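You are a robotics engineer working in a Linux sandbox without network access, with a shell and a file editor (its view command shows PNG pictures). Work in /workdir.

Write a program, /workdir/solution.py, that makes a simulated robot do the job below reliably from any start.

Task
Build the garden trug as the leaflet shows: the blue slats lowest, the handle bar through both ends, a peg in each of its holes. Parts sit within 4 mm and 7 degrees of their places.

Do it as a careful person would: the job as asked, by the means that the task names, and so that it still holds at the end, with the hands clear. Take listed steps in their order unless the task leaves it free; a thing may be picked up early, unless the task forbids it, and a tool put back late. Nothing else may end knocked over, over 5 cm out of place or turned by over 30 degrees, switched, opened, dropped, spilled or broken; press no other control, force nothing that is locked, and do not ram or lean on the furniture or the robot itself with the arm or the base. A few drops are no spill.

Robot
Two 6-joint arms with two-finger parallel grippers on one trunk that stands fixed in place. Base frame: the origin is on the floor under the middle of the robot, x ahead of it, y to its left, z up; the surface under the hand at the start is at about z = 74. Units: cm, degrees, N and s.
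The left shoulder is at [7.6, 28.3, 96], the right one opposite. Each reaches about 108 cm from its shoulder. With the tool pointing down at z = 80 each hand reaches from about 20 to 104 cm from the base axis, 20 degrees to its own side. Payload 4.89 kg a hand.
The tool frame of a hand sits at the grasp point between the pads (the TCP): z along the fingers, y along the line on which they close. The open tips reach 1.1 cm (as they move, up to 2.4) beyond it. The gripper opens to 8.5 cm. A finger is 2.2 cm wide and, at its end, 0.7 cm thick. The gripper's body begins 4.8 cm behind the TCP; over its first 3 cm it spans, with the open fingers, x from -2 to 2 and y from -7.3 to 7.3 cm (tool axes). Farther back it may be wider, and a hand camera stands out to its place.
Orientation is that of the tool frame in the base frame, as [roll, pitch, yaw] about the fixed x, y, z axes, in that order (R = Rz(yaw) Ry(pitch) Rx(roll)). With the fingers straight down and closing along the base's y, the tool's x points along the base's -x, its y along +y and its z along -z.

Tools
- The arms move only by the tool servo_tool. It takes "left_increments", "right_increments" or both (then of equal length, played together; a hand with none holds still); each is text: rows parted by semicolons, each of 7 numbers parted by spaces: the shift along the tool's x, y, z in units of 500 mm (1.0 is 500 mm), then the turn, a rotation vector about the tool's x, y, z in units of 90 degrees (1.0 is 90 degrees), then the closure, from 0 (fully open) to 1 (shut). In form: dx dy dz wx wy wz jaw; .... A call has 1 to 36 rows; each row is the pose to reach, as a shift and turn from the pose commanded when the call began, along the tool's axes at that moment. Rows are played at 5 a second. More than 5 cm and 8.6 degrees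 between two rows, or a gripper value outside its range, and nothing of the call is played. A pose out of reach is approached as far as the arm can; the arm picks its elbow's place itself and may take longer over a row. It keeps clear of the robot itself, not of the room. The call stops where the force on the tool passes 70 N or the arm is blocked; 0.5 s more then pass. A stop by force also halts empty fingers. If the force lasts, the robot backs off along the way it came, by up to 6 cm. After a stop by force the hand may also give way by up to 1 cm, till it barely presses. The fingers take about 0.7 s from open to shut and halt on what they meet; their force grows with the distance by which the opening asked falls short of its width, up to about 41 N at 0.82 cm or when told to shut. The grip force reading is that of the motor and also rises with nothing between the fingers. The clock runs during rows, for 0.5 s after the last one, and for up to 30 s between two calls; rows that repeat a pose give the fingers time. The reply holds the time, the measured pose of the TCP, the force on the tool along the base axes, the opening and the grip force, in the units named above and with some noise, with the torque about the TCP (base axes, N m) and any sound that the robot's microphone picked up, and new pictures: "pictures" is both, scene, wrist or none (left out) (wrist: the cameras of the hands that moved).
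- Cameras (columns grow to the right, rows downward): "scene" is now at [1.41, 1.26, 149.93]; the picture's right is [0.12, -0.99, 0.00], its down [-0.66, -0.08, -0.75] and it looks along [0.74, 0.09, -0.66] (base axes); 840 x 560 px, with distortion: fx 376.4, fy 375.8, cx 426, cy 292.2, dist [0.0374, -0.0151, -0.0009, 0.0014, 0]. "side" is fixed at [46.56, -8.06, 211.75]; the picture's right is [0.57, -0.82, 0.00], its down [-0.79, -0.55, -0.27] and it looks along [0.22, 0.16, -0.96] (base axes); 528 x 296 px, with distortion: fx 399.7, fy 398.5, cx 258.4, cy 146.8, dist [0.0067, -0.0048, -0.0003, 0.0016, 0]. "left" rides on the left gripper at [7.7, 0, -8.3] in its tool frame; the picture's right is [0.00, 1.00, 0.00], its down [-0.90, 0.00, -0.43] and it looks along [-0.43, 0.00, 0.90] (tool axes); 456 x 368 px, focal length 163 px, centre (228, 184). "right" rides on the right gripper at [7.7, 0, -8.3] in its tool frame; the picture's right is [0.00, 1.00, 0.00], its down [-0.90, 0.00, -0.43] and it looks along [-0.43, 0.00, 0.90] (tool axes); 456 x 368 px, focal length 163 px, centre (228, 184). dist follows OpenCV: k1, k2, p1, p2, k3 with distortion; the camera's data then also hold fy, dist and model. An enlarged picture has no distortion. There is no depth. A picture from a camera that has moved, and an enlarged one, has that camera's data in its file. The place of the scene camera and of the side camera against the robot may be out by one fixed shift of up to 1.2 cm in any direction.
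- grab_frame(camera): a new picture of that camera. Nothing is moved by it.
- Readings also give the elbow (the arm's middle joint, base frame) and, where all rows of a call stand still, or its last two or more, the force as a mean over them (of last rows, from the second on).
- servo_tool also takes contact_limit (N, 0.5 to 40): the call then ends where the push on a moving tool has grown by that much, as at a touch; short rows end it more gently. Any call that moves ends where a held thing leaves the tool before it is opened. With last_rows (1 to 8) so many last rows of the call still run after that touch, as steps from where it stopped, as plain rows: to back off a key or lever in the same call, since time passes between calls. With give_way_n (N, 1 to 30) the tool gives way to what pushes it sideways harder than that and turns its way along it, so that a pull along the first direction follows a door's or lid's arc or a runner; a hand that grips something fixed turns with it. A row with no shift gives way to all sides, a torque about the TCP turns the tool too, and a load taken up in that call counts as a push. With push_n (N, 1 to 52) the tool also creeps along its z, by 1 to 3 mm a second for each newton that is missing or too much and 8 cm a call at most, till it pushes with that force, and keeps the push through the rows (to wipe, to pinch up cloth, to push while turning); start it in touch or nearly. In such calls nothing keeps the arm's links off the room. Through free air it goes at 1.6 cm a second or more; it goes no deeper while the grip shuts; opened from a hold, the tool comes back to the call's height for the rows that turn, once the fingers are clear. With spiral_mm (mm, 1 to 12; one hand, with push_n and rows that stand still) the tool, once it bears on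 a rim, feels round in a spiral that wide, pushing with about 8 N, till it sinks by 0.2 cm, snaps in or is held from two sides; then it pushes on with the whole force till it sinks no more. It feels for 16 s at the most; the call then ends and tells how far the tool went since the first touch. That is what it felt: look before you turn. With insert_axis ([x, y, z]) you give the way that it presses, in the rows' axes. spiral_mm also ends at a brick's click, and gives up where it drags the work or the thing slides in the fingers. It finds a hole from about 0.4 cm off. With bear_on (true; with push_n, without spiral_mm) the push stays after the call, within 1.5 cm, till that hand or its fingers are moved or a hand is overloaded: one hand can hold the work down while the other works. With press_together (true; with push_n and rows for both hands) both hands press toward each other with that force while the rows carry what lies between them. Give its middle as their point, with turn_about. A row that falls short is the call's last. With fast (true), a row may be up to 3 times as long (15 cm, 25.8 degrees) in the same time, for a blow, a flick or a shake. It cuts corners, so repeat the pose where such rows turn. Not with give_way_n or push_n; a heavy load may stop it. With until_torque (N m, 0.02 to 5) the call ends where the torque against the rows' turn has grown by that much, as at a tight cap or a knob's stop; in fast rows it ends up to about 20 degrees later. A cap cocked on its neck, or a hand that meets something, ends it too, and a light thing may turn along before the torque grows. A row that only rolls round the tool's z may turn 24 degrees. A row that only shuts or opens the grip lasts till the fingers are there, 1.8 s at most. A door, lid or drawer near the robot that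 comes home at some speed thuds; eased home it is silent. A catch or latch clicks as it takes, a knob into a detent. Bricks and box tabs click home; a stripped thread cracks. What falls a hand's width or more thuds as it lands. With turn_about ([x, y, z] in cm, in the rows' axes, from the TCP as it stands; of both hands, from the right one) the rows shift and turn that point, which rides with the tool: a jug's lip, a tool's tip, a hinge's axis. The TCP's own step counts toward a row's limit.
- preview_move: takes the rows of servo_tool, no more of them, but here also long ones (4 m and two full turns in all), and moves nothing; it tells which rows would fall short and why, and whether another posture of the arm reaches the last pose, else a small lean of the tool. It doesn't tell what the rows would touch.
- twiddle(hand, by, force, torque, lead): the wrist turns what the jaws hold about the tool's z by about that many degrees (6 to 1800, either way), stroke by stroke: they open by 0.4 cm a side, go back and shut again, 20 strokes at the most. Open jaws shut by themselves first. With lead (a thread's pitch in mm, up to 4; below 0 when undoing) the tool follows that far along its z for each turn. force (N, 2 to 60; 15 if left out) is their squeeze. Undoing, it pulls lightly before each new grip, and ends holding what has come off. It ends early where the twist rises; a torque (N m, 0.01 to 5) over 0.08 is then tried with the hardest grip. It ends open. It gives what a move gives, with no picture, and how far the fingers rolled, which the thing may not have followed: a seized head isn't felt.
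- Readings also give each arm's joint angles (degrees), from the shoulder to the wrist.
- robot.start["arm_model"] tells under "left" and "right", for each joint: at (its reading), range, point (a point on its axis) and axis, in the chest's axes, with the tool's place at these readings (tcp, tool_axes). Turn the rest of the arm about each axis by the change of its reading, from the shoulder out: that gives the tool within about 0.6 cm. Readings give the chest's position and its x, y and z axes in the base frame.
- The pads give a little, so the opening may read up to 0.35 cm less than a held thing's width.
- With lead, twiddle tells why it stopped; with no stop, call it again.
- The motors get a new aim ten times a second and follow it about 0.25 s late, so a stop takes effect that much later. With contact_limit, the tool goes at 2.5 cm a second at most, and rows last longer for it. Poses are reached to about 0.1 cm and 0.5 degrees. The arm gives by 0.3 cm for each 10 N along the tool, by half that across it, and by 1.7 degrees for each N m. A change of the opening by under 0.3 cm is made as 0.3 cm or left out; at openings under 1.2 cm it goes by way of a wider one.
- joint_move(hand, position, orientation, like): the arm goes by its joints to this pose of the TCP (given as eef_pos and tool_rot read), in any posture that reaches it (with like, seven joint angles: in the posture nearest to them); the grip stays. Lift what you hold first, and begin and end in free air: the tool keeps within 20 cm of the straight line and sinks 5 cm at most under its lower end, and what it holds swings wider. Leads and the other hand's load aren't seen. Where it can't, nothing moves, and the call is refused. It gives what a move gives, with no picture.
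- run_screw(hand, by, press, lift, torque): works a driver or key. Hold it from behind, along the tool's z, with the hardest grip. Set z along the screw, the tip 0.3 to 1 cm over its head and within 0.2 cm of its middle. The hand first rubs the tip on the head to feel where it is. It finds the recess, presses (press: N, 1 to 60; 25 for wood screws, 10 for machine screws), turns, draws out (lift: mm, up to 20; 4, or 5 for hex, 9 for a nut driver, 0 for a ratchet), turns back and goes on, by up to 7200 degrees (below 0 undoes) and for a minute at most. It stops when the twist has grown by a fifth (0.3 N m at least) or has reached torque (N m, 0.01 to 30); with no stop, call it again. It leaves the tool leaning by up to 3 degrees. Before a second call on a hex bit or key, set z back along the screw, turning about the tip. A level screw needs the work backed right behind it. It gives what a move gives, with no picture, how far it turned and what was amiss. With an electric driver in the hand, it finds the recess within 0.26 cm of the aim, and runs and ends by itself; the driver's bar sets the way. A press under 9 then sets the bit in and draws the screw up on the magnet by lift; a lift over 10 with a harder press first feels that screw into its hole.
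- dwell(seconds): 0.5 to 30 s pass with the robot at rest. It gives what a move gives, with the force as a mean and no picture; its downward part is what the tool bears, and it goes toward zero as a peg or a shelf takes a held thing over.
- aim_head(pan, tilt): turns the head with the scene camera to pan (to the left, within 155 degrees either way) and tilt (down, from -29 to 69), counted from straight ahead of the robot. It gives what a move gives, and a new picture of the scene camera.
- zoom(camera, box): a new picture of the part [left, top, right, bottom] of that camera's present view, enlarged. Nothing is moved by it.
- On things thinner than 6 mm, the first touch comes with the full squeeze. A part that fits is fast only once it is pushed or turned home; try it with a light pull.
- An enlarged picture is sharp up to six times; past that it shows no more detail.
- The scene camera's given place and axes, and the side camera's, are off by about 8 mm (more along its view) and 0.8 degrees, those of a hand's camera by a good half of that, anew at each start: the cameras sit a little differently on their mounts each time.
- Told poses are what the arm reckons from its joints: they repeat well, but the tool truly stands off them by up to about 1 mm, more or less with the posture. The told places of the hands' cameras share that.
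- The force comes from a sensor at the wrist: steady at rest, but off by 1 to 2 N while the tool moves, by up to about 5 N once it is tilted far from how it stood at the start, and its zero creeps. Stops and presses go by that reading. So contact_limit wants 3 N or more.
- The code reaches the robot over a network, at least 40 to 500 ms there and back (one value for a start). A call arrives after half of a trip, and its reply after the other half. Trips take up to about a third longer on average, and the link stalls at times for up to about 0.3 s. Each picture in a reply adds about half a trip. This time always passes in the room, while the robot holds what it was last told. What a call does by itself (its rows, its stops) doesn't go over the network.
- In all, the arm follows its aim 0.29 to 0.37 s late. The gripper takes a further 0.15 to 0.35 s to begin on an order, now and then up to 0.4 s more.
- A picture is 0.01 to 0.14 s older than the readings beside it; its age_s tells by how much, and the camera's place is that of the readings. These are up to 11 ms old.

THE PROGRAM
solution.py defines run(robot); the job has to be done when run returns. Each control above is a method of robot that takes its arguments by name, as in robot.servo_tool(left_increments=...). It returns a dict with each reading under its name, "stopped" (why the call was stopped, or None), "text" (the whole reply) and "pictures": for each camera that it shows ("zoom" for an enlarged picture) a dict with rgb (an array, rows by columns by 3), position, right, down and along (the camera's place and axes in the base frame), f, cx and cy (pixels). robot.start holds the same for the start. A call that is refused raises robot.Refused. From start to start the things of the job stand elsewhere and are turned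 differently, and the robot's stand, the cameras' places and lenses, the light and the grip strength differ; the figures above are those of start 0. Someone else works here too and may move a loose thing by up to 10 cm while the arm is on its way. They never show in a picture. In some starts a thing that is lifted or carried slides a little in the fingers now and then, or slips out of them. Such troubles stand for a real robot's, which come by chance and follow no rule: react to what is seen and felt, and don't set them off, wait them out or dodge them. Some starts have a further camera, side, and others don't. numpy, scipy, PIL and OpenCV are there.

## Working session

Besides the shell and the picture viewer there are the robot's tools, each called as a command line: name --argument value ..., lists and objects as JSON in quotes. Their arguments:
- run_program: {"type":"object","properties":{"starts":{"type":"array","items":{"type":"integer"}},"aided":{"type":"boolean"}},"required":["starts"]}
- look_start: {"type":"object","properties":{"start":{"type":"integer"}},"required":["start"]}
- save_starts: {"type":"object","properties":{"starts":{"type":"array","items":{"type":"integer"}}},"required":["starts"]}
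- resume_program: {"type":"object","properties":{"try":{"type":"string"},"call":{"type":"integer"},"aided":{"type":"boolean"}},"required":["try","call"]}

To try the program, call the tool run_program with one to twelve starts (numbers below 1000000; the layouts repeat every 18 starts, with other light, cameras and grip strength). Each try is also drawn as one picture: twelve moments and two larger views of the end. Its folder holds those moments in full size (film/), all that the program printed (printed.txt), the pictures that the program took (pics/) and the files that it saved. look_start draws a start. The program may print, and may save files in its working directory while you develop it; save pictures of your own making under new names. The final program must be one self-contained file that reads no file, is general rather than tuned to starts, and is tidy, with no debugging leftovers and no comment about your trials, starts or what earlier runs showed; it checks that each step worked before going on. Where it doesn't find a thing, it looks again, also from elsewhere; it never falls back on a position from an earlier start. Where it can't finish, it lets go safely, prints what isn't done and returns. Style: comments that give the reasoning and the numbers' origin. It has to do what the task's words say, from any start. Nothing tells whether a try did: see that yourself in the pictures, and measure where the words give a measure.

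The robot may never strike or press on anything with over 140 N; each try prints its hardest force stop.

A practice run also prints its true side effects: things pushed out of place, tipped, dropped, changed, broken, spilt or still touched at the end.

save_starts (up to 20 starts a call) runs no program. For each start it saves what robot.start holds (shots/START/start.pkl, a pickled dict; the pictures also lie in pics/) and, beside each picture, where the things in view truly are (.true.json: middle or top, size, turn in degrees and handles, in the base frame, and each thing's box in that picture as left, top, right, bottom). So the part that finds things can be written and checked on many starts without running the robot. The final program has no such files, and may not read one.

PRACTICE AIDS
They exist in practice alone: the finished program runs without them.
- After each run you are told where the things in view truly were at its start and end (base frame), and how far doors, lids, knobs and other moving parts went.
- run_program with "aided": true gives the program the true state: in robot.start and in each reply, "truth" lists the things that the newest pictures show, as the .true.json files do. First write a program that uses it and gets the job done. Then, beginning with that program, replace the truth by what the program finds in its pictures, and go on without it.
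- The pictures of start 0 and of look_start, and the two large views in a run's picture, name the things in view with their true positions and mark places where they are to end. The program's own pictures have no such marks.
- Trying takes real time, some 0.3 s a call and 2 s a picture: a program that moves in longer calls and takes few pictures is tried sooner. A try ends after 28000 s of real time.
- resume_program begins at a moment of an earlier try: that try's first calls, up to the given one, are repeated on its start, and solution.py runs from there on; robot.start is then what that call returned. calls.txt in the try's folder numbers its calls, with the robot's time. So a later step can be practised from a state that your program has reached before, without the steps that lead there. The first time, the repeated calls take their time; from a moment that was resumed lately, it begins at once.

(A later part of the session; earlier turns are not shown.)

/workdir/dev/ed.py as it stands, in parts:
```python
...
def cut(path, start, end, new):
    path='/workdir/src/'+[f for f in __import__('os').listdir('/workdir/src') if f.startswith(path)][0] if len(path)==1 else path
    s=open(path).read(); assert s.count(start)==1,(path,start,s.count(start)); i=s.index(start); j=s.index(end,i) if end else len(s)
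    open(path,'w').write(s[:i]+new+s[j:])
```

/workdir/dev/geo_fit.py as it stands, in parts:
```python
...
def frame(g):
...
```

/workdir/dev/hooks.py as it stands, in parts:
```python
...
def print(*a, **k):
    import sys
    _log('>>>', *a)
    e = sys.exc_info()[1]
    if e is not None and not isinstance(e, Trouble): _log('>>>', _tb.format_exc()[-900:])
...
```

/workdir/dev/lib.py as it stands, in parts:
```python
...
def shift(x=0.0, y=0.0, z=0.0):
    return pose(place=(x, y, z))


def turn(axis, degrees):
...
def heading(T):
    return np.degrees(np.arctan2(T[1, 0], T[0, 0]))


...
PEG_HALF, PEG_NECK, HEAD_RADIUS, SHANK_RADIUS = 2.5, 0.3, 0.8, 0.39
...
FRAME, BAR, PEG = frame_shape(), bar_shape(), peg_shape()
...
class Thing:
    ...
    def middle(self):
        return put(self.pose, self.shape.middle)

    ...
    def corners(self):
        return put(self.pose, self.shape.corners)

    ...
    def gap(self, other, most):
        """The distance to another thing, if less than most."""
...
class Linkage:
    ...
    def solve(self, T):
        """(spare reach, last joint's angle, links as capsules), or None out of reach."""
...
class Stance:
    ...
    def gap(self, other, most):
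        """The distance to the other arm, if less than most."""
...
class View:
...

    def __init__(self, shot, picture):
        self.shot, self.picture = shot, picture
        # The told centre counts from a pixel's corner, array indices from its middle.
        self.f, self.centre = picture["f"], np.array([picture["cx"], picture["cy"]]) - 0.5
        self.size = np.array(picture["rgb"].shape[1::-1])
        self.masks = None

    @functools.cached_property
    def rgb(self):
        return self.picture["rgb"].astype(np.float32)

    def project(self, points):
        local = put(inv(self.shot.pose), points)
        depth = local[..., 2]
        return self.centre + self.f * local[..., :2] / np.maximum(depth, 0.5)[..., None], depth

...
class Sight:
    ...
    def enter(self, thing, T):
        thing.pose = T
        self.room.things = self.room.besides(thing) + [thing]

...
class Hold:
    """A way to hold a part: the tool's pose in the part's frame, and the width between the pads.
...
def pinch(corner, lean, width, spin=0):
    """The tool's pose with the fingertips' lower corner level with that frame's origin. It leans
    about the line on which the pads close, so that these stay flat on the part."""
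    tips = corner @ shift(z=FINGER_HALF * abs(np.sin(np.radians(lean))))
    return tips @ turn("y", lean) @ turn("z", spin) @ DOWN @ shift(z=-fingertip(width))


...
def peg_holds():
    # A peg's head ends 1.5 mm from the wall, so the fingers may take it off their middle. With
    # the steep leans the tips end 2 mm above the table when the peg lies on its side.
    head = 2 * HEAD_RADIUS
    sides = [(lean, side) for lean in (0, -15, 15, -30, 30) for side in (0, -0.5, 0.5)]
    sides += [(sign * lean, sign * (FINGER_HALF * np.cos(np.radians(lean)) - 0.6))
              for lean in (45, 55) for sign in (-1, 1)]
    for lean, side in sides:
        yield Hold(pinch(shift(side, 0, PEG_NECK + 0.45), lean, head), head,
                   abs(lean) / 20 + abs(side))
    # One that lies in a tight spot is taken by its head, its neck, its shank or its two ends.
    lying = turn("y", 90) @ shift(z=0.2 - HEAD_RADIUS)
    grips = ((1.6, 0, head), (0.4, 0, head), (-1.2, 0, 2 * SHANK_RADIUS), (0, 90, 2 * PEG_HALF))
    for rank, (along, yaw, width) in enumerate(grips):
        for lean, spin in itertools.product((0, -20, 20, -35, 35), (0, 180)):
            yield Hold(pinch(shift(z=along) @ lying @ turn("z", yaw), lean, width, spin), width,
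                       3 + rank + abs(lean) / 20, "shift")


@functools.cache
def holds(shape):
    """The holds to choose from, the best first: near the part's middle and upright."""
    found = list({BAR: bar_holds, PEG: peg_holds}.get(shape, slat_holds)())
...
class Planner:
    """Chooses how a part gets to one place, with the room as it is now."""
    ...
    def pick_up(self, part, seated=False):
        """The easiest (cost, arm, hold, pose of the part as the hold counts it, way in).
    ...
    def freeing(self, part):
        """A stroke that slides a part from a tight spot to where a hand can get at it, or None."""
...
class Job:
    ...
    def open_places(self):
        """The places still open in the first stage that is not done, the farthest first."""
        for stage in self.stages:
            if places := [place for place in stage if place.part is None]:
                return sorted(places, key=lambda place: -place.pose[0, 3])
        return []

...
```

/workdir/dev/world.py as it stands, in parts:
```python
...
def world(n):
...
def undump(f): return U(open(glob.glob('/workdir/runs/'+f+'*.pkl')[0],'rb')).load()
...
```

```bash
cd /workdir; cat dev/debug.py dev/hooks.py; awk '{print $1,$2,$4}' runs/035_start127/calls.txt | sed -n '300,483p' | tr '\n' ';' | cut -c1-4000
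```

```text
# ======================= development only =======================
import time as _time, pickle as _pickle, traceback as _tb, os as _os
np.set_printoptions(precision=2, suppress=True, linewidth=200)
_D = dict(n=0, truth={}, calls=0, t=0.0, job=None, cpu=_time.process_time())
import builtins as _b
_LOG = open('log.txt', 'w')
def _log(*a):
    _b.print(f"[{_D['calls']:3d} {_D['t']:5.0f}s]", *a, flush=True, file=_LOG)
    if a[0] == '>>>' or _os.getcwd().startswith('/workdir/tmp'): _b.print(f"[{_D['calls']:3d}]", *a)
def _overlay(v, things, others, h=420):
    k = h / v.size[1]
    im = cv2.resize(np.ascontiguousarray(v.picture['rgb'][:, :, ::-1]).astype(np.uint8), None, fx=k, fy=k, interpolation=cv2.INTER_CUBIC if k > 1 else cv2.INTER_AREA)
    for t in things:
        i = t.shape.edges_seen(put(inv(t.pose), v.shot.pose[:3, 3])); X = put(t.pose, t.shape.points[i] + .02 * (t.shape.face_a[i] + t.shape.face_b[i]))
        if not len(X): continue
        X = X[v.shows(X, [o for o in (*things, *others) if o is not t])]
        for u in v.project(X)[0]: cv2.circle(im, tuple(np.round(((u + .5) * k - .5) * 8).astype(int)), 5, (255, 0, 255) if t.shape is FRAME else (255, 255, 0), -1, cv2.LINE_AA, 3)
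    return im
def _save(tag, views, things, others):
    _D['n'] += 1
    ims = [_overlay(v, things, others) for v in views]
    rows = [np.hstack(ims[r:r + 3]) for r in range(0, len(ims), 3)]; w = max(r.shape[1] for r in rows)
    name = f"o{_D['n']:03d}_{tag}.jpg"
    cv2.imwrite(name, np.vstack([np.pad(r, ((0, 0), (0, w - r.shape[1]), (0, 0))) for r in rows]), [cv2.IMWRITE_JPEG_QUALITY, 88]); return name
def _fmt(T): return f"{T[:3,3]} rpy{Rotation.from_matrix(T[:3,:3]).as_euler('xyz',degrees=True).round(1)}"
_fit0 = fit
def fit(views, things, unknowns, others, *a, **k):
    import sys
    before = [t.pose.copy() for t in things]
    r = _fit0(views, things, unknowns, others, *a, **k)
    who = sys._getframe(1).f_code.co_name
    moved = [differ(t.shape, b, t.pose) for t, b in zip(things, before)]
    quiet = who == 'confirm' and all(v.shot.camera.name == 'scene' for v in views) and moved[0] < 0.3 and r[things[0]] > 0.8
    if not quiet and who != 'best_fit':
        name = _save(who, views, things, others)
        _log(' fit', name, ' | '.join(f"{t.name} {r[t]:.2f} d{m:.2f} {_fmt(t.pose) if who!='measure' else ''}" for t, m in zip(things, moved)))
    return r
def _wrap(cls, name, before=None, after=None):
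    f = getattr(cls, name)
    def g(self, *a, **k):
        if before: before(self, *a, **k)
        t0 = _time.process_time(); r = f(self, *a, **k)
        if after: after(self, r, _time.process_time() - t0, *a, **k)
        return r
    setattr(cls, name, g)
class _Robot:
    def __init__(self, r):
        self.r, self.start, self.Refused = r, r.start, r.Refused; self.see(r.start)
        if 'scene' not in r.start.get('pictures', {}):
            self.start = {**r.start, 'pictures': {n: r.grab_frame(camera=n)['pictures'][n] for n in ('scene', 'left', 'right')}}
    def see(self, rep):
        _D['t'] = rep.get('time', _D['t']); _D['last'] = rep
        if rep.get('truth'): _D['truth'] = rep['truth']
    def __getattr__(self, n):
        f = getattr(self.r, n)
        def g(**k):
            _D['calls'] += 1; rep = f(**k); self.see(rep)
            if rep.get('stopped'): _log('  STOP', n, rep['stopped'], [(h, rep[h + '_wrist_force'], rep[h + '_width']) for h in HANDS])
            for line in rep.get('text', '').split('\n'):
                if any(w in line.lower() for w in ('sound', 'heard', 'thud', 'click', 'short', 'microphone')): _log('  TEXT', line)
            return rep
        return g
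def _cal(s, r, dt):
    _log('calibrated', [(c.name, between(np.eye(4), c.error)) for c in (s.rig.head, *[a.camera for a in s.rig.arms])], 'level', round(s.room.level, 3))
_wrap(Sight, 'calibrate', after=_cal)

class _P(_pickle.Pickler):
    def persistent_id(self, o):
        if isinstance(o, Shape):
            for n, v in globals().items():
                if v is o: return ('shape', n)
        if isinstance(o, type) and globals().get(o.__name__) is o: return ('shape', o.__name__)
        if isinstance(o, _Robot): return ('robot', {k: v for k, v in o.start.items()})
def _dump(tag, **extra):
    _D['dumps'] = _D.get('dumps', 0) + 1
    if _D['dumps'] > 24: return
    for v in extra.get('views', ()): v.masks = None; v.__dict__.pop('rgb', None)
    import sys, types
    m = sys.modules.setdefault(__name__, types.ModuleType(__name__))
    for n, v in list(globals().items()):
        if isinstance(v, type) and not hasattr(m, n): setattr(m, n, v)
    try:
        with open(f"d{_D['calls']:04d}_{tag}.pkl", 'wb') as f: _P(f).dump(dict(job=_D['job'], **extra))
    except Exception as e: _log('dump failed', repr(e))
def _plan(s, r, dt, part, **k):
    _log('plan', part.name, part.middle, '->', s.place.pose[:3, 3], f'{r[0]:.2f}', *((r[1].name, r[2].use, _fmt(r[2].tool), 'direct' if r[4] else 'INDIRECT') if len(r) > 2 else ()), f'cpu {dt:.1f}')
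_wrap(Planner, 'pick_up', after=_plan)
_wrap(Planner, 'meeting', after=lambda s, r, dt, *g: _log('meeting', r and (_fmt(r[0]), _fmt(r[2].tool)), f'cpu {dt:.1f}'))
_wrap(Planner, 'resting_pose', after=lambda s, r, dt, g: _log('resting', r is not None and _fmt(r), f'cpu {dt:.1f}'))
_wrap(Room, 'outlook', after=lambda s, r, dt, arm, *a, **k: _log('outlook' if r else 'NO VIEW', arm.name, _fmt(arm.pose), f'cpu {dt:.1f}'))
def _meas(s, r, dt, arm, place):
    _log('  measured', (inv(place.pose) @ nearest_twin(place.shape, arm.load.pose, place.pose))[:3, 3], 'F', arm.force, 'w', arm.opening)
_wrap(Job, 'measure', after=_meas)
_wrap(Job, 'close_on', after=lambda s, r, dt, arm, *a: _log('took', arm.name, arm.opening, arm.force))
_wrap(Job, 'guide', after=lambda s, r, dt, arm, goal, *a, **k: _log('  guided', between(goal, arm.load.pose), arm.force))
_wrap(Job, 'note_seat', after=lambda s, r, dt, part, place: r and _log('SEATED', part.name, between(place.pose, part.pose)))
_wrap(Room, 'route', after=lambda s, r, dt, arm, goal, *a, **k: (dt > 3 or r is None or arm.load) and _log('  route', arm.name, None if r is None else [T[:3, 3].round().tolist() for T in r], f'cpu {dt:.1f}'))
def _bf(s, r, dt, thing, starts, views, *a, **k):
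    import sys
    who = sys._getframe(2).f_code.co_name
    if who == 'fitted': _log('   cand', round(r, 2), _fmt(thing.pose))
    elif dt > 1.0 or r < 0.8 or who == 'take_stock': _log('  best_fit', who, thing.name, round(r, 2), _fmt(thing.pose), _save(who, views, [thing], s.room.things), f'cpu {dt:.1f}')
_wrap(Sight, 'best_fit', after=_bf)
_wrap(Search, 'lack', after=lambda s, r, dt, T: r > 0.08 and _log('   lack', s.shape.colour, round(r, 3), T[:3, 3]))
def _rec(s, r, dt, part, views, spot, hints):
    _log('RECOGNISE', part.name, np.array(spot), part.pose is not None and _fmt(part.pose), _save('recognise', views, [part] if part.pose is not None else [], s.room.things), f'cpu {dt:.1f}')
_wrap(Sight, 'recognise', before=lambda s, part, views, spot, hints: _dump('rec', part=part, views=views, spot=spot, hints=hints), after=_rec)
_wrap(Job, '__init__', after=lambda s, *a: _D.update(job=s))
_wrap(Room, 'route', after=lambda s, r, dt, arm, goal, *a, **k: r is None and _dump('route', arm=arm, goal=goal))
_wrap(Planner, 'pick_up', after=lambda s, r, dt, part, **k: r[0] > 17 and _dump('pick', part=part, place=s.place))
_wrap(Sight, 'lose', before=lambda s, part: _log('lose', part.name, _fmt(part.pose)))
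def print(*a, **k):
    import sys
    _log('>>>', *a)
    e = sys.exc_info()[1]
    if e is not None and not isinstance(e, Trouble): _log('>>>', _tb.format_exc()[-900:])
_run0 = run
def run(robot):
    try: _run0(_Robot(robot))
    except Exception: print(_tb.format_exc()[-700:])
    _log('cpu', round(_time.process_time() - _D['cpu']))
for _n in ('freeing', 'drawing'): _wrap(Planner, _n, after=lambda s, r, dt, part, *a: _log('PUSH', part.name, _fmt(part.pose), r and (r[0].name, _fmt(r[1]), r[2][:3, 3]), f'cpu {dt:.1f}'))
_wrap(Sight, 'scan', after=lambda s, r, dt: s.leaflet.pose is not None and _log('leaflet', _fmt(s.leaflet.pose), put(s.leaflet.pose, SHEET.middle)))
_wrap(Rig, 'play', after=lambda s, r, dt, arm, poses, **k: 'push_n' in k and _log('pressed', _fmt(arm.pose), arm.force, repr(_D['last']['text'][:700])))
300 890.8 servo_tool;301 891.3 zoom;302 896.6 servo_tool;303 901.0 zoom;304 905.8 servo_tool;305 906.4 zoom;306 911.4 servo_tool;307 911.9 zoom;308 916.3 servo_tool;309 923.6 servo_tool;310 924.1 zoom;311 933.0 servo_tool;312 934.8 servo_tool;313 935.2 zoom;314 941.2 servo_tool;315 942.4 zoom;316 949.7 servo_tool;317 950.1 zoom;318 959.1 servo_tool;319 960.8 servo_tool;320 961.3 zoom;321 966.4 servo_tool;322 972.7 servo_tool;323 973.3 zoom;324 980.1 servo_tool;325 980.5 zoom;326 986.2 servo_tool;327 987.4 zoom;328 994.8 servo_tool;329 995.3 zoom;330 1003.9 servo_tool;331 1004.3 zoom;332 1010.0 servo_tool;333 1016.3 servo_tool;334 1016.7 zoom;335 1024.1 servo_tool;336 1024.6 zoom;337 1029.6 servo_tool;338 1033.3 zoom;339 1039.2 servo_tool;340 1039.8 zoom;341 1046.1 servo_tool;342 1046.6 zoom;343 1052.5 servo_tool;344 1060.5 servo_tool;345 1060.9 zoom;346 1067.1 servo_tool;347 1067.6 zoom;348 1073.2 servo_tool;349 1081.0 servo_tool;350 1086.2 servo_tool;351 1086.7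 zoom;352 1087.5 zoom;353 1088.2 zoom;354 1090.8 servo_tool;355 1094.1 servo_tool;356 1096.4 servo_tool;357 1099.4 servo_tool;358 1105.6 servo_tool;359 1108.1 servo_tool;360 1114.2 servo_tool;361 1114.6 zoom;362 1115.3 zoom;363 1116.0 zoom;364 1117.4 zoom;365 1124.0 servo_tool;366 1124.5 zoom;367 1133.3 servo_tool;368 1135.4 servo_tool;369 1135.8 zoom;370 1141.0 servo_tool;371 1146.4 servo_tool;372 1146.8 zoom;373 1151.5 servo_tool;374 1152.0 zoom;375 1157.4 servo_tool;376 1169.0 servo_tool;377 1171.3 servo_tool;378 1176.5 servo_tool;379 1177.0 zoom;380 1177.9 zoom;381 1178.6 zoom;382 1181.1 servo_tool;383 1184.5 servo_tool;384 1186.9 servo_tool;385 1189.9 servo_tool;386 1199.4 servo_tool;387 1202.8 servo_tool;388 1203.2 zoom;389 1203.9 zoom;390 1204.6 zoom;391 1206.8 servo_tool;392 1209.6 servo_tool;393 1210.0 zoom;394 1210.7 zoom;395 1211.4 zoom;396 1214.1 servo_tool;397 1214.6 zoom;398 1215.2 zoom;399 1216.0 zoom;400 1218.2 servo_tool;401 1219.9 servo_tool;402 1222.3 servo_tool;403 1224.0 servo_tool;404 1226.2 servo_tool;405 1228.9 servo_tool;406 1229.4 zoom;407 1230.0 zoom;408 1230.7 zoom;409 1236.3 servo_tool;410 1242.6 servo_tool;411 1243.1 zoom;412 1243.8 zoom;413 1244.4 zoom;414 1257.0 zoom;415 1257.7 zoom;416 1258.3 zoom;417 1259.5 zoom;418 1265.4 servo_tool;419 1265.9 zoom;420 1272.2 servo_tool;421 1272.7 zoom;422 1278.5 servo_tool;423 1286.4 servo_tool;424 1286.8 zoom;425 1293.1 servo_tool;426 1293.5 zoom;427 1299.2 servo_tool;428 1316.2 zoom;429 1316.8 zoom;430 1317.6 zoom;431 1318.7 zoom;432 1324.6 servo_tool;433 1325.0 zoom;434 1331.4 servo_tool;435 1331.9 zoom;436 1337.8 servo_tool;437 1345.7 servo_tool;438 1346.2 zoom;439 1352.5 servo_tool;440 1353.0 zoom;441 1358.7 servo_tool;442 1375.1 zoom;443 1375.8 zoom;444 1376.5 zoom;445 1377.6 zoom;446 1383.5 servo_tool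;447 1384.0 zoom;448 1390.3 servo_tool;449 1390.7 zoom;450 1396.6 servo_tool;451 1404.5 servo_tool;452 1405.0 zoom;453 1411.3 servo_tool;454 1411.7 zoom;455 1417.4 servo_tool;456 1433.0 zoom;457 1433.8 zoom;458 1434.4 zoom;459 1435.7 zoom;460 1441.6 servo_tool;461 1442.1 zoom;462 1448.4 servo_tool;463 1448.9 zoom;464 1454.7 servo_tool;465 1462.7 servo_tool;466 1463.2 zoom;467 1469.5 servo_tool;468 1470.0 zoom;469 1475.6 servo_tool;470 1489.8 zoom;471 1490.5 zoom;472 1491.2 zoom;473 1492.4 zoom;474 1498.4 servo_tool;475 1499.0 zoom;476 1505.3 servo_tool;477 1505.8 zoom;478 1511.6 servo_tool;479 1519.6 servo_tool;480 1520.1 zoom;481 1526.5 servo_tool;482 1526.9 zoom;483 1532.6 servo_tool;
```

```bash
cd /workdir; cat dev/t_far.py; cat dev/sheet.py; ls runs/033_start1/*.pkl runs/020_start1/*.pkl 2>/dev/null | head -30; python - <<'E'
import cv2,numpy as np,glob
fs=[f'runs/035_start127/pics/{n:03d}_zoom.png' for n in (417,419,421,424,426,298,296,294)]
import os
ims=[]
for f in fs:
    if os.path.exists(f):
        im=cv2.imread(f);im=cv2.resize(im,(480,380));cv2.putText(im,f[-12:-9],(5,20),0,.7,(0,255,255),2);ims.append(im)
while len(ims)%3: ims.append(np.zeros_like(ims[0]))
cv2.imwrite('tmp/p127.jpg',np.vstack([np.hstack(ims[i:i+3]) for i in range(0,len(ims),3)]))
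E
awk '{print $1,$2,$4}' runs/035_start127/calls.txt | sed -n '255,302p' | tr '\n' ';'
```

```text
from world import *
for x,y,yaw in [(93,18,-83),(95,22,-84),(96.5,22,-84),(98.3,21.9,-84),(101,18,-83),(95,8,-90),(97,10,-100),(95,28,-100),(96,22,-110)]:
    job=world(9);s,room=job.sight,job.room
    s.frame.pose=shift(x,y,74)@turn('z',yaw); s.leaflet.pose=shift(x+12,y,74)@turn('z',-90)
    out=[]
    for stage in job.stages:
        for place in sorted(stage,key=lambda p:-p.pose[0,3]):
            P=Planner(room,place)
            o=''
            for arm in job.rig.arms:
                c=min((h.cost+P.way_in(arm,h)[0] for h in holds(place.shape)[::1]))
                o+=f'{arm.name[0]}{c:.0f}' if c<np.inf else ''
            out.append(o or '-')
            part=next(p for p in s.parts if p.shape is place.shape and p.seat is None)
            part.pose=place.pose;part.seat=inv(s.frame.pose)@part.pose
    print(x,y,yaw,out,flush=True)
import sys,glob,os
from PIL import Image, ImageDraw
run,a,b=sys.argv[1],int(sys.argv[2]),int(sys.argv[3]);step=int(sys.argv[4]) if len(sys.argv)>4 else 1
fs=[f for f in sorted(glob.glob(f'/workdir/runs/{run}/pics/*_zoom.png'),key=lambda f:int(os.path.basename(f).split('_')[0])) if a<=int(os.path.basename(f).split('_')[0])<=b][::step][:25]
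W=Image.new('RGB',(5*380,((len(fs)+4)//5)*280))
for k,f in enumerate(fs):
    im=Image.open(f).convert('RGB');im.thumbnail((380,280));ImageDraw.Draw(im).text((3,3),os.path.basename(f)[:-9],fill=(255,255,0));W.paste(im,(k%5*380,k//5*280))
W.save('/workdir/tmp/sheet.jpg',quality=85);print(W.size,len(fs))
runs/020_start1/d0073_route.pkl
runs/020_start1/d0102_rec.pkl
runs/020_start1/d0207_rec.pkl
runs/020_start1/d0252_rec.pkl
runs/020_start1/d0263_rec.pkl
runs/020_start1/d0274_rec.pkl
runs/020_start1/d0285_rec.pkl
runs/020_start1/d0296_rec.pkl
runs/020_start1/d0326_rec.pkl
runs/020_start1/d0407_pick.pkl
runs/033_start1/d0071_route.pkl
runs/033_start1/d0216_pick.pkl
runs/033_start1/d0226_route.pkl
runs/033_start1/d0249_pick.pkl
runs/033_start1/d0249_rec.pkl
runs/033_start1/d0264_pick.pkl
runs/033_start1/d0264_rec.pkl
runs/033_start1/d0295_pick.pkl
runs/033_start1/d0295_rec.pkl
runs/033_start1/d0325_rec.pkl
runs/033_start1/d0363_pick.pkl
255 739.9 servo_tool;256 742.2 servo_tool;257 745.2 servo_tool;258 753.0 servo_tool;259 755.5 servo_tool;260 761.0 servo_tool;261 766.5 servo_tool;262 766.9 zoom;263 767.5 zoom;264 768.2 zoom;265 769.6 zoom;266 777.1 servo_tool;267 777.5 zoom;268 786.0 servo_tool;269 786.4 zoom;270 791.3 servo_tool;271 797.0 servo_tool;272 797.4 zoom;273 805.0 servo_tool;274 805.4 zoom;275 810.7 servo_tool;276 822.1 servo_tool;277 828.3 servo_tool;278 828.8 zoom;279 829.6 zoom;280 830.3 zoom;281 832.7 servo_tool;282 836.0 servo_tool;283 838.2 servo_tool;284 841.1 servo_tool;285 841.5 zoom;286 844.4 servo_tool;287 846.9 servo_tool;288 853.1 servo_tool;289 853.6 zoom;290 854.3 zoom;291 854.9 zoom;292 856.4 zoom;293 864.2 servo_tool;294 864.7 zoom;295 871.4 servo_tool;296 871.8 zoom;297 877.4 servo_tool;298 883.8 servo_tool;299 884.2 zoom;300 890.8 servo_tool;301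 891.3 zoom;302 896.6 servo_tool;
```

View /workdir/tmp/p127.jpg

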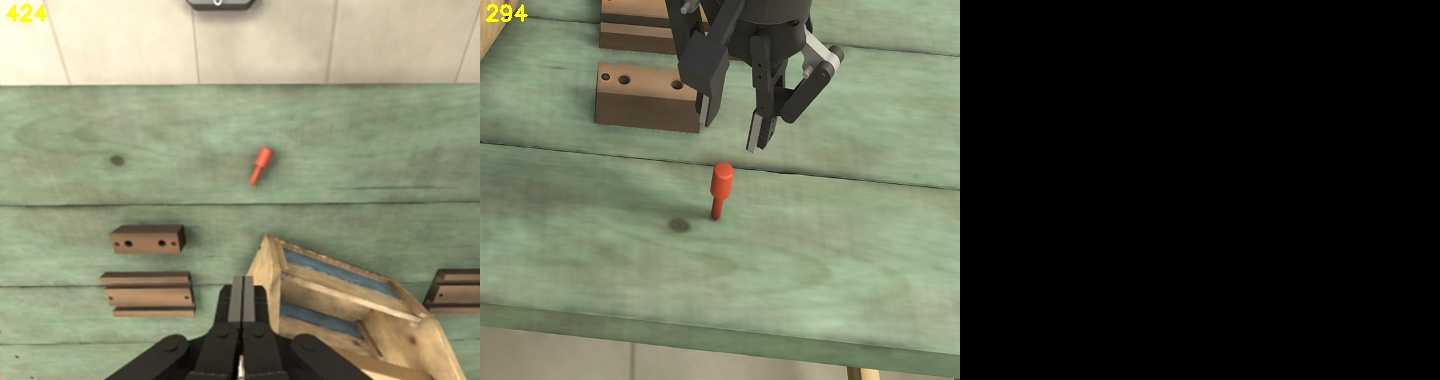

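```bash
cd /workdir; ls runs/035_start127/pics/*zoom.png | tail -3; python dev/sheet.py 035_start127 305 400
```

```text
runs/035_start127/pics/532_zoom.png
runs/035_start127/pics/535_zoom.png
runs/035_start127/pics/537_zoom.png
(1900, 1400) 25
```

View /workdir/tmp/sheet.jpg

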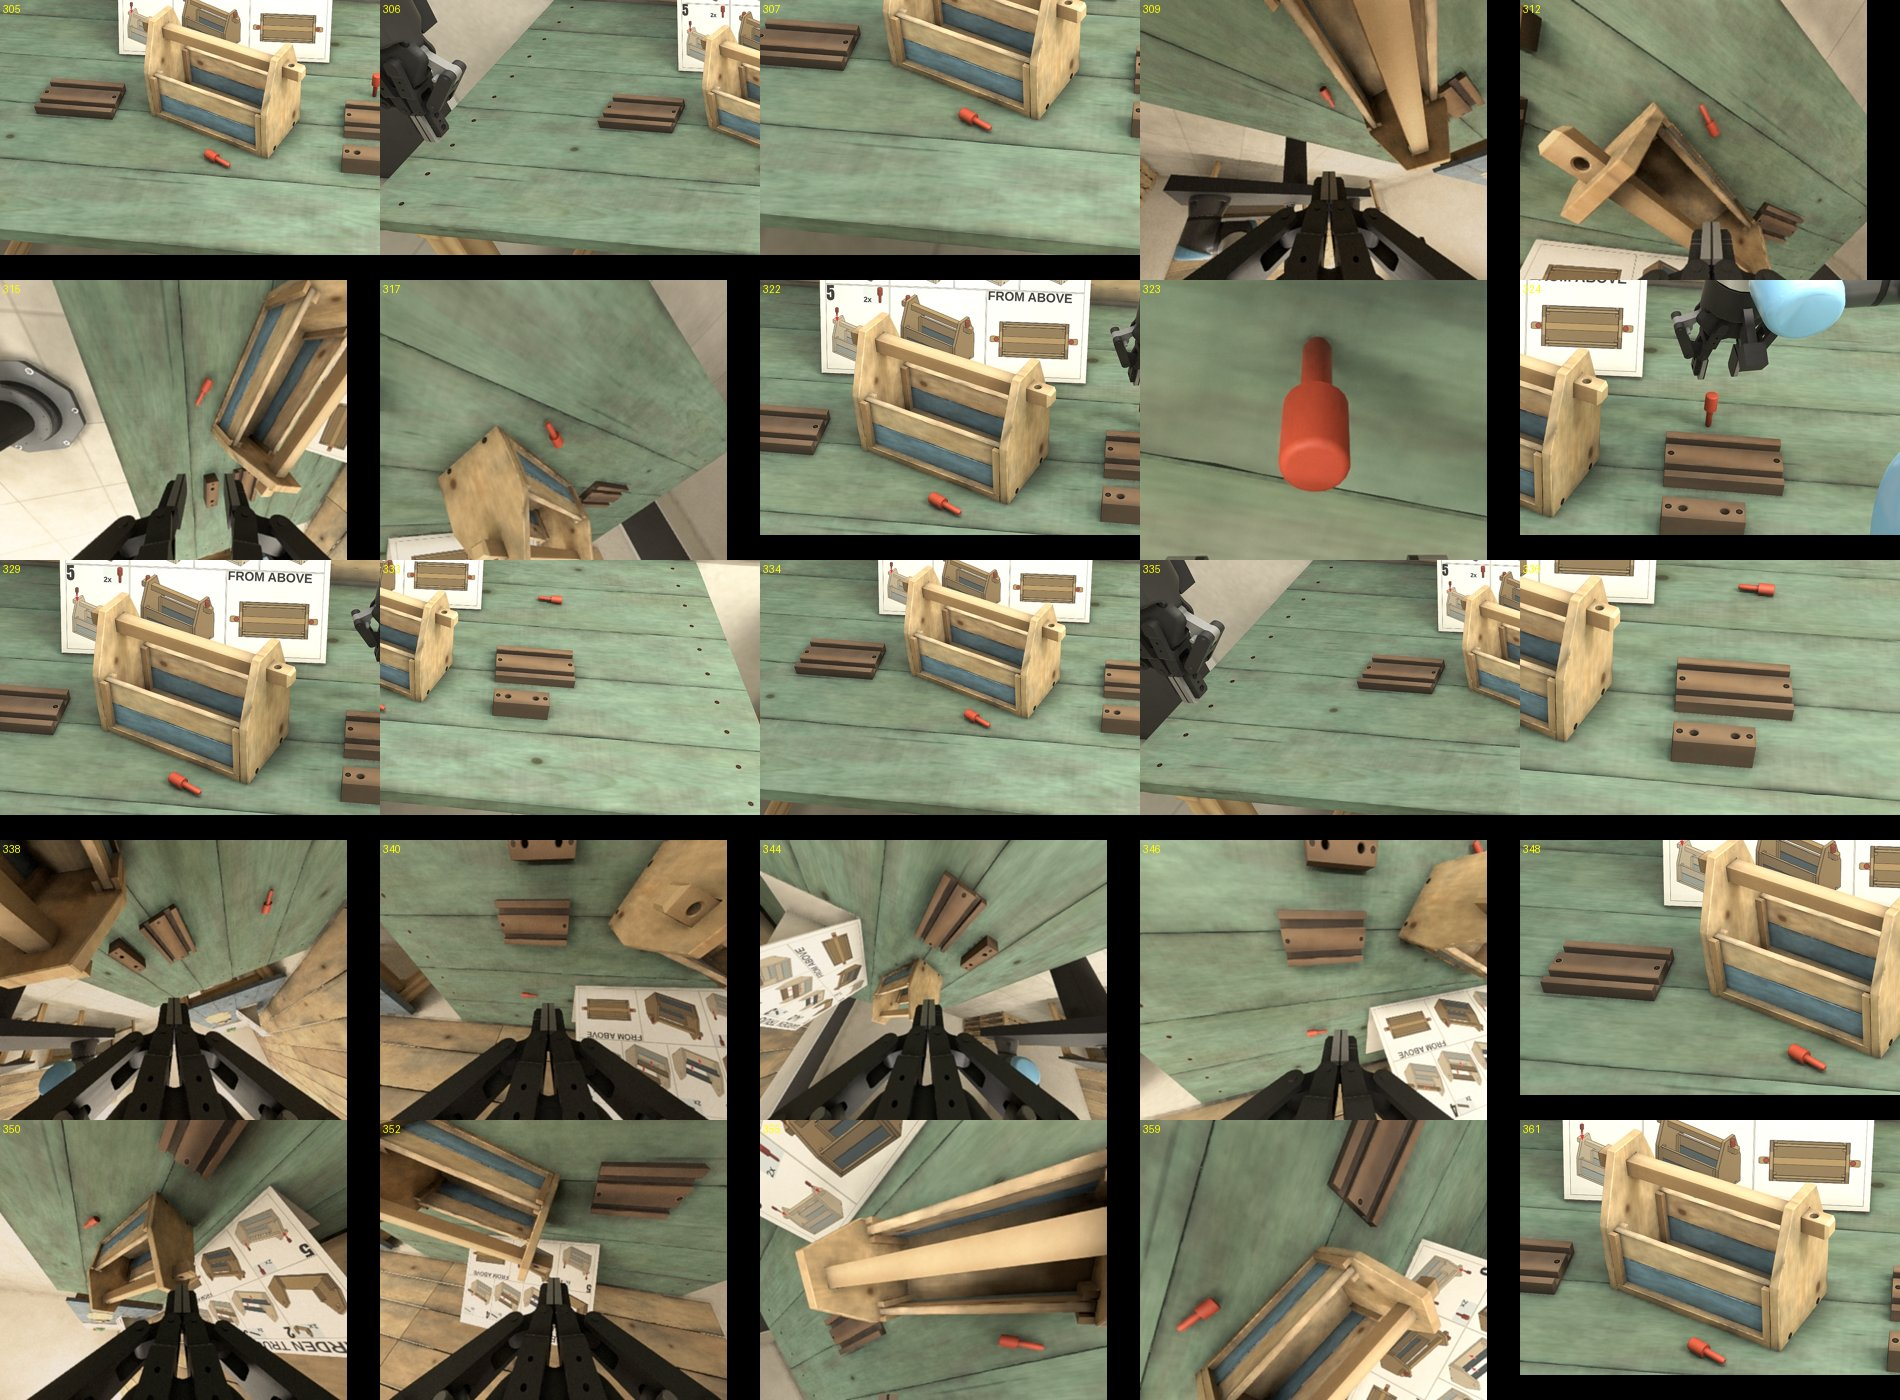

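```bash
cd /workdir/dev; cat > t_reach.py <<'E'
from world import *
d=undump('020_start1/d0407_pick');job=d['job'];s,room=job.sight,job.room
print([ (t.name,t.middle) for t in room.things]); print(room.table.corners[:,:2].min(0),room.table.corners[:,:2].max(0))
peg=[p for p in s.parts if p.shape is PEG and p.seat is None][0]
room.snags=[]
place=job.open_places()[0];print(place.name)
for y in (-30,-11):
  for x in (100,104,107,109,112,115,118):
    out=[]
    for yaw in (0,30,60,90,120,150,180):
        s.enter(peg,shift(x,y,room.level+0.75)@turn('z',yaw)@turn('y',86))
        pl=Planner(room,place);t=time.time();r=pl.pick_up(peg)
        o=f'{r[0]:.0f}{r[1].name[0]}' if r[0]<np.inf else ('push' if '-p' in sys.argv and pl.freeing(peg) else '-')
        out.append(o)
    print(x,y,out,flush=True)
E
time python t_reach.py -p
```

```text
[('leaflet', array([113.7,  24.6,  87.3])), ('frame', array([86. , 20.8, 83. ])), ('blue slat', array([90.3, 18.9, 77.1])), ('rack', array([84.6, 47.4, 74.9])), ('rack', array([84.6, -7.5, 74.9])), ('bar', array([86. , 20.7, 88.9])), ('plain slat', array([90.4, 19. , 80.9])), ('rack', array([89.4, 47.4, 74.9])), ('rack', array([89.4, -7.5, 74.9])), ('peg', array([95. , -5.8, 76.5])), ('peg', array([ 66.4, -10.7,  76.5])), ('block', array([76. , -5. , 75.7])), ('blue slat', array([81.7, 22.5, 77. ])), ('plain slat', array([81.7, 22.5, 80.9]))]
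[ 55.2 -44.5] [129.2  84.5]
a peg in the bar
100 -30 ['24r', '24r', '25r', '27r', '23r', '22r', '22r']
104 -30 ['25r', '25r', '27r', '27r', '28r', '22r', '22r']
107 -30 ['25r', '25r', '29r', '28r', '29r', '23r', '22r']
109 -30 ['26r', '26r', '32r', '29r', '30r', '24r', '22r']
112 -30 ['29r', '-', '-', '-', '-', '-', '23r']
115 -30 ['-', '-', '-', '-', '-', '-', '-']
118 -30 ['-', '-', '-', '-', '-', '-', '-']
100 -11 ['25r', '25r', '25r', '27r', '28r', '23r', '22r']
104 -11 ['26r', '26r', '29r', '29r', '29r', 'push', '22r']
107 -11 ['29r', '28r', '-', '31r', '31r', '-', '23r']
109 -11 ['-', '-', '-', '-', '-', '-', '-']
112 -11 ['-', '-', '-', '-', '-', '-', '-']
115 -11 ['-', '-', '-', '-', '-', '-', '-']
118 -11 ['-', '-', '-', '-', '-', '-', '-']
real	9m21.506s
user	9m21.363s
sys	0m0.072s
```

```bash
cd /workdir/dev; cat ed.py; cat > t_blk.py <<'E'
from world import *
for n in range(18):
    try: job=world(n)
    except Exception as e: print(n,e);continue
    s=job.sight
    print(n,'block',s.block.middle[:2],[ (p.middle[:2].round(1).tolist(), round(p.gap(s.block,20),1)) for p in s.parts[5:]],'frame',s.frame.middle[:2],round(heading(s.frame.pose)))
E
python t_blk.py
```

```text
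def sub(path, old, new):
    path='/workdir/src/'+[f for f in __import__('os').listdir('/workdir/src') if f.startswith(path)][0] if len(path)==1 else path
    s=open(path).read(); assert s.count(old)==1,(path,old,s.count(old)); open(path,'w').write(s.replace(old,new))
def cut(path, start, end, new):
    path='/workdir/src/'+[f for f in __import__('os').listdir('/workdir/src') if f.startswith(path)][0] if len(path)==1 else path
    s=open(path).read(); assert s.count(start)==1,(path,start,s.count(start)); i=s.index(start); j=s.index(end,i) if end else len(s)
    open(path,'w').write(s[:i]+new+s[j:])
0 block [70.9 -5. ] [([87.6, -3.5], np.float64(14.1)), ([90.6, 8.0], np.float64(17.3))] frame [80.7 17.1] -92
1 block [75.9 -5. ] [([95.0, -5.8], np.float64(16.7)), ([66.4, -10.7], np.float64(7.1))] frame [86.  20.8] -112
2 block [60.9 -5. ] [([63.3, 41.6], 20), ([85.4, -4.5], np.float64(20.0))] frame [72.5 21.5] -92
3 block [ 75.9 -20. ] [([77.6, -29.2], np.float64(3.8)), ([61.1, -9.9], np.float64(12.4))] frame [81.8  5.7] -75
4 block [65.9 -5. ] [([83.6, 33.2], 20), ([85.1, 3.0], np.float64(16.8))] frame [73.1 17.5] -93
5 block [ 65.9 -10. ] [([83.0, -4.7], np.float64(14.5)), ([64.2, 8.3], np.float64(12.7))] frame [78.7 16.1] -87
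6 block [70.9 -5. ] [([91.5, -6.9], np.float64(18.0)), ([89.6, 5.6], np.float64(16.3))] frame [79.1 22. ] -90
7 block [ 65.9 -15. ] [([83.1, 1.3], np.float64(14.8)), ([60.7, -2.2], np.float64(7.4))] frame [74.  12.6] -93
8 block [ 65.9 -10. ] [([62.7, -2.8], np.float64(1.8)), ([58.7, 12.3], np.float64(16.9))] frame [75.9 13.6] -107
9 block [80.9 -5. ] [([78.6, 15.5], np.float64(14.9)), ([83.3, -13.5], np.float64(3.1))] frame [91.1 17.6] -83
10 block [ 70.9 -15. ] [([64.2, -15.2], np.float64(4.3)), ([93.7, -17.1], np.float64(20.0))] frame [82.   9.3] 96
11 block [75.9  0. ] [([73.5, 17.4], np.float64(12.0)), ([73.3, 13.6], np.float64(8.2))] frame [85.4 22.2] -89
12 block [65.9 -5. ] [([55.4, 12.1], np.float64(11.7)), ([82.6, 12.1], np.float64(14.3))] frame [74. 20.] -90
13 block [75.9 -5. ] [([95.1, 20.5], 20), ([99.3, -11.9], np.float64(20.0))] frame [83.3 21.3] -92
14 block [75.9 -5. ] [([74.3, 21.7], np.float64(20.0)), ([75.4, 3.8], np.float64(3.4))] frame [86.4 22. ] -101
15 block [ 75.9 -15. ] [([64.0, -3.1], np.float64(9.5)), ([93.5, 0.2], np.float64(15.2))] frame [79.5 10.9] -90
16 block [ 70.9 -10. ] [([55.4, -8.7], np.float64(13.0)), ([75.7, -24.2], np.float64(8.8))] frame [82.1 15.6] -76
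17 block [ 70.9 -15. ] [([61.3, -18.6], np.float64(7.1)), ([64.7, 0.8], np.float64(10.4))] frame [79.8  9.3] -89
```

```bash
cd /workdir/dev; cat > e38.py <<'E'
from ed import *
cut('g','    # One that lies in a tight spot is taken by its head, its neck','@functools.cache','''    # One that lies in a tight spot is taken by its head, its neck, its shank or its two ends.
    # One far out needs a steep lean toward it; pads that come 30 degrees askew turn it into line.
    lying = turn("y", 90) @ shift(z=0.2 - HEAD_RADIUS)
    grips = ((1.6, 0, head), (0.4, 0, head), (-1.2, 0, 2 * SHANK_RADIUS), (0, 90, 2 * PEG_HALF),
             (1.2, -30, 2 * head), (1.2, 30, 2 * head))
    for rank, (along, yaw, width) in enumerate(grips):
        for lean, spin in itertools.product((0, -20, 20, -35, 35, -55, 55), (0, 180)):
            yield Hold(pinch(shift(z=along) @ lying @ turn("z", yaw), lean, width, spin), width,
                       3 + rank + abs(lean) / 20, "shift")


''')
E
python e38.py; cd ..; cat src/[a-z]_*.py > dev/lib.py; cd dev; sed -i 's/for x in (100,104,107,109,112,115,118)/for x in (107,109,112,115)/; s/(0,30,60,90,120,150,180)/(0,30,45,60,90,120,150,180)/' t_reach.py; time timeout 300 python t_reach.py
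```

```text
[('leaflet', array([113.7,  24.6,  87.3])), ('frame', array([86. , 20.8, 83. ])), ('blue slat', array([90.3, 18.9, 77.1])), ('rack', array([84.6, 47.4, 74.9])), ('rack', array([84.6, -7.5, 74.9])), ('bar', array([86. , 20.7, 88.9])), ('plain slat', array([90.4, 19. , 80.9])), ('rack', array([89.4, 47.4, 74.9])), ('rack', array([89.4, -7.5, 74.9])), ('peg', array([95. , -5.8, 76.5])), ('peg', array([ 66.4, -10.7,  76.5])), ('block', array([76. , -5. , 75.7])), ('blue slat', array([81.7, 22.5, 77. ])), ('plain slat', array([81.7, 22.5, 80.9]))]
[ 55.2 -44.5] [129.2  84.5]
a peg in the bar
107 -30 ['25r', '25r', '26r', '29r', '28r', '29r', '23r', '22r']
109 -30 ['26r', '26r', '30r', '30r', '29r', '30r', '24r', '22r']
112 -30 ['29r', '-', '-', '-', '-', '-', '32r', '23r']
115 -30 ['-', '-', '-', '-', '-', '-', '-', '-']
107 -11 ['29r', '28r', '30r', '-', '30r', '30r', '-', '23r']
109 -11 ['-', '-', '-', '-', '-', '-', '-', '32r']
112 -11 ['-', '-', '-', '-', '-', '-', '-', '-']
115 -11 ['-', '-', '-', '-', '-', '-', '-', '-']
real	0m13.987s
user	0m14.248s
sys	0m0.044s
```

```bash
cd /workdir/dev; cat > t_reach2.py <<'E'
from world import *
d=undump('020_start1/d0407_pick');job=d['job'];s,room=job.sight,job.room
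arm=job.rig.arms[1];L=arm.linkage
print(L.base,L.upper,L.fore,L.tool,L.wrist,L.offsets)
P=np.array([109,-11,74.3])
for azim in (-40,-20,0,17,40,60,90):
  out=[]
  for lean in (0,20,35,45,55,65,75):
    best=[]
    for sgn in (1,):
        T=pinch(shift(*P)@turn('z',azim),-lean,1.6)
        # farthest x
        k=0
        xs=[x for x in np.arange(90,130,0.5) if L.solve(shift(x-109)@T) and L.solve(shift(x-109)@T)[0]>0.6]
        xs2=[x for x in np.arange(90,130,0.5) if L.solve(shift(x-109,0,5)@T) and L.solve(shift(x-109,0,5)@T)[0]>0.6]
        out.append((max(xs,default=0),max(xs2,default=0)))
  print(azim,[(float(a),float(b)) for a,b in out], T[:3,2])
E
python t_reach2.py
```

```text
[  6. -42.  96.] 42.49901097425805 39.207842883031375 24.20783199991329 9.99211439265767 [ 0.  13.8 13.8  0.7  0.7 13.4 13.4]
-40 [(92.5, 92.0), (97.0, 96.5), (99.0, 99.0), (100.0, 100.5), (100.0, 100.5), (98.5, 99.5), (95.0, 96.5)] [ 0.7 -0.6 -0.3]
-20 [(92.5, 92.0), (99.5, 99.0), (103.0, 103.5), (104.5, 105.0), (105.0, 105.5), (104.0, 105.0), (101.5, 103.0)] [ 0.9 -0.3 -0.3]
0 [(92.5, 92.0), (101.0, 100.5), (105.5, 106.0), (107.5, 108.0), (108.5, 109.5), (108.5, 109.5), (106.5, 108.0)] [ 1.   0.  -0.3]
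17 [(92.5, 92.0), (101.5, 101.0), (106.5, 106.5), (108.5, 109.0), (109.5, 110.5), (109.5, 110.5), (108.0, 109.5)] [ 0.9  0.3 -0.3]
40 [(92.5, 92.0), (101.0, 100.5), (105.5, 105.5), (107.5, 108.0), (108.5, 109.0), (108.0, 109.0), (106.0, 107.5)] [ 0.7  0.6 -0.3]
60 [(92.5, 92.0), (99.0, 99.0), (103.0, 103.0), (104.5, 105.0), (105.5, 106.0), (104.5, 105.5), (102.0, 103.5)] [ 0.5  0.8 -0.3]
90 [(92.5, 92.0), (95.0, 94.5), (96.5, 96.5), (97.0, 97.0), (97.0, 97.5), (97.0, 97.5), (0.0, 0.0)] [ 0.   1.  -0.3]
```

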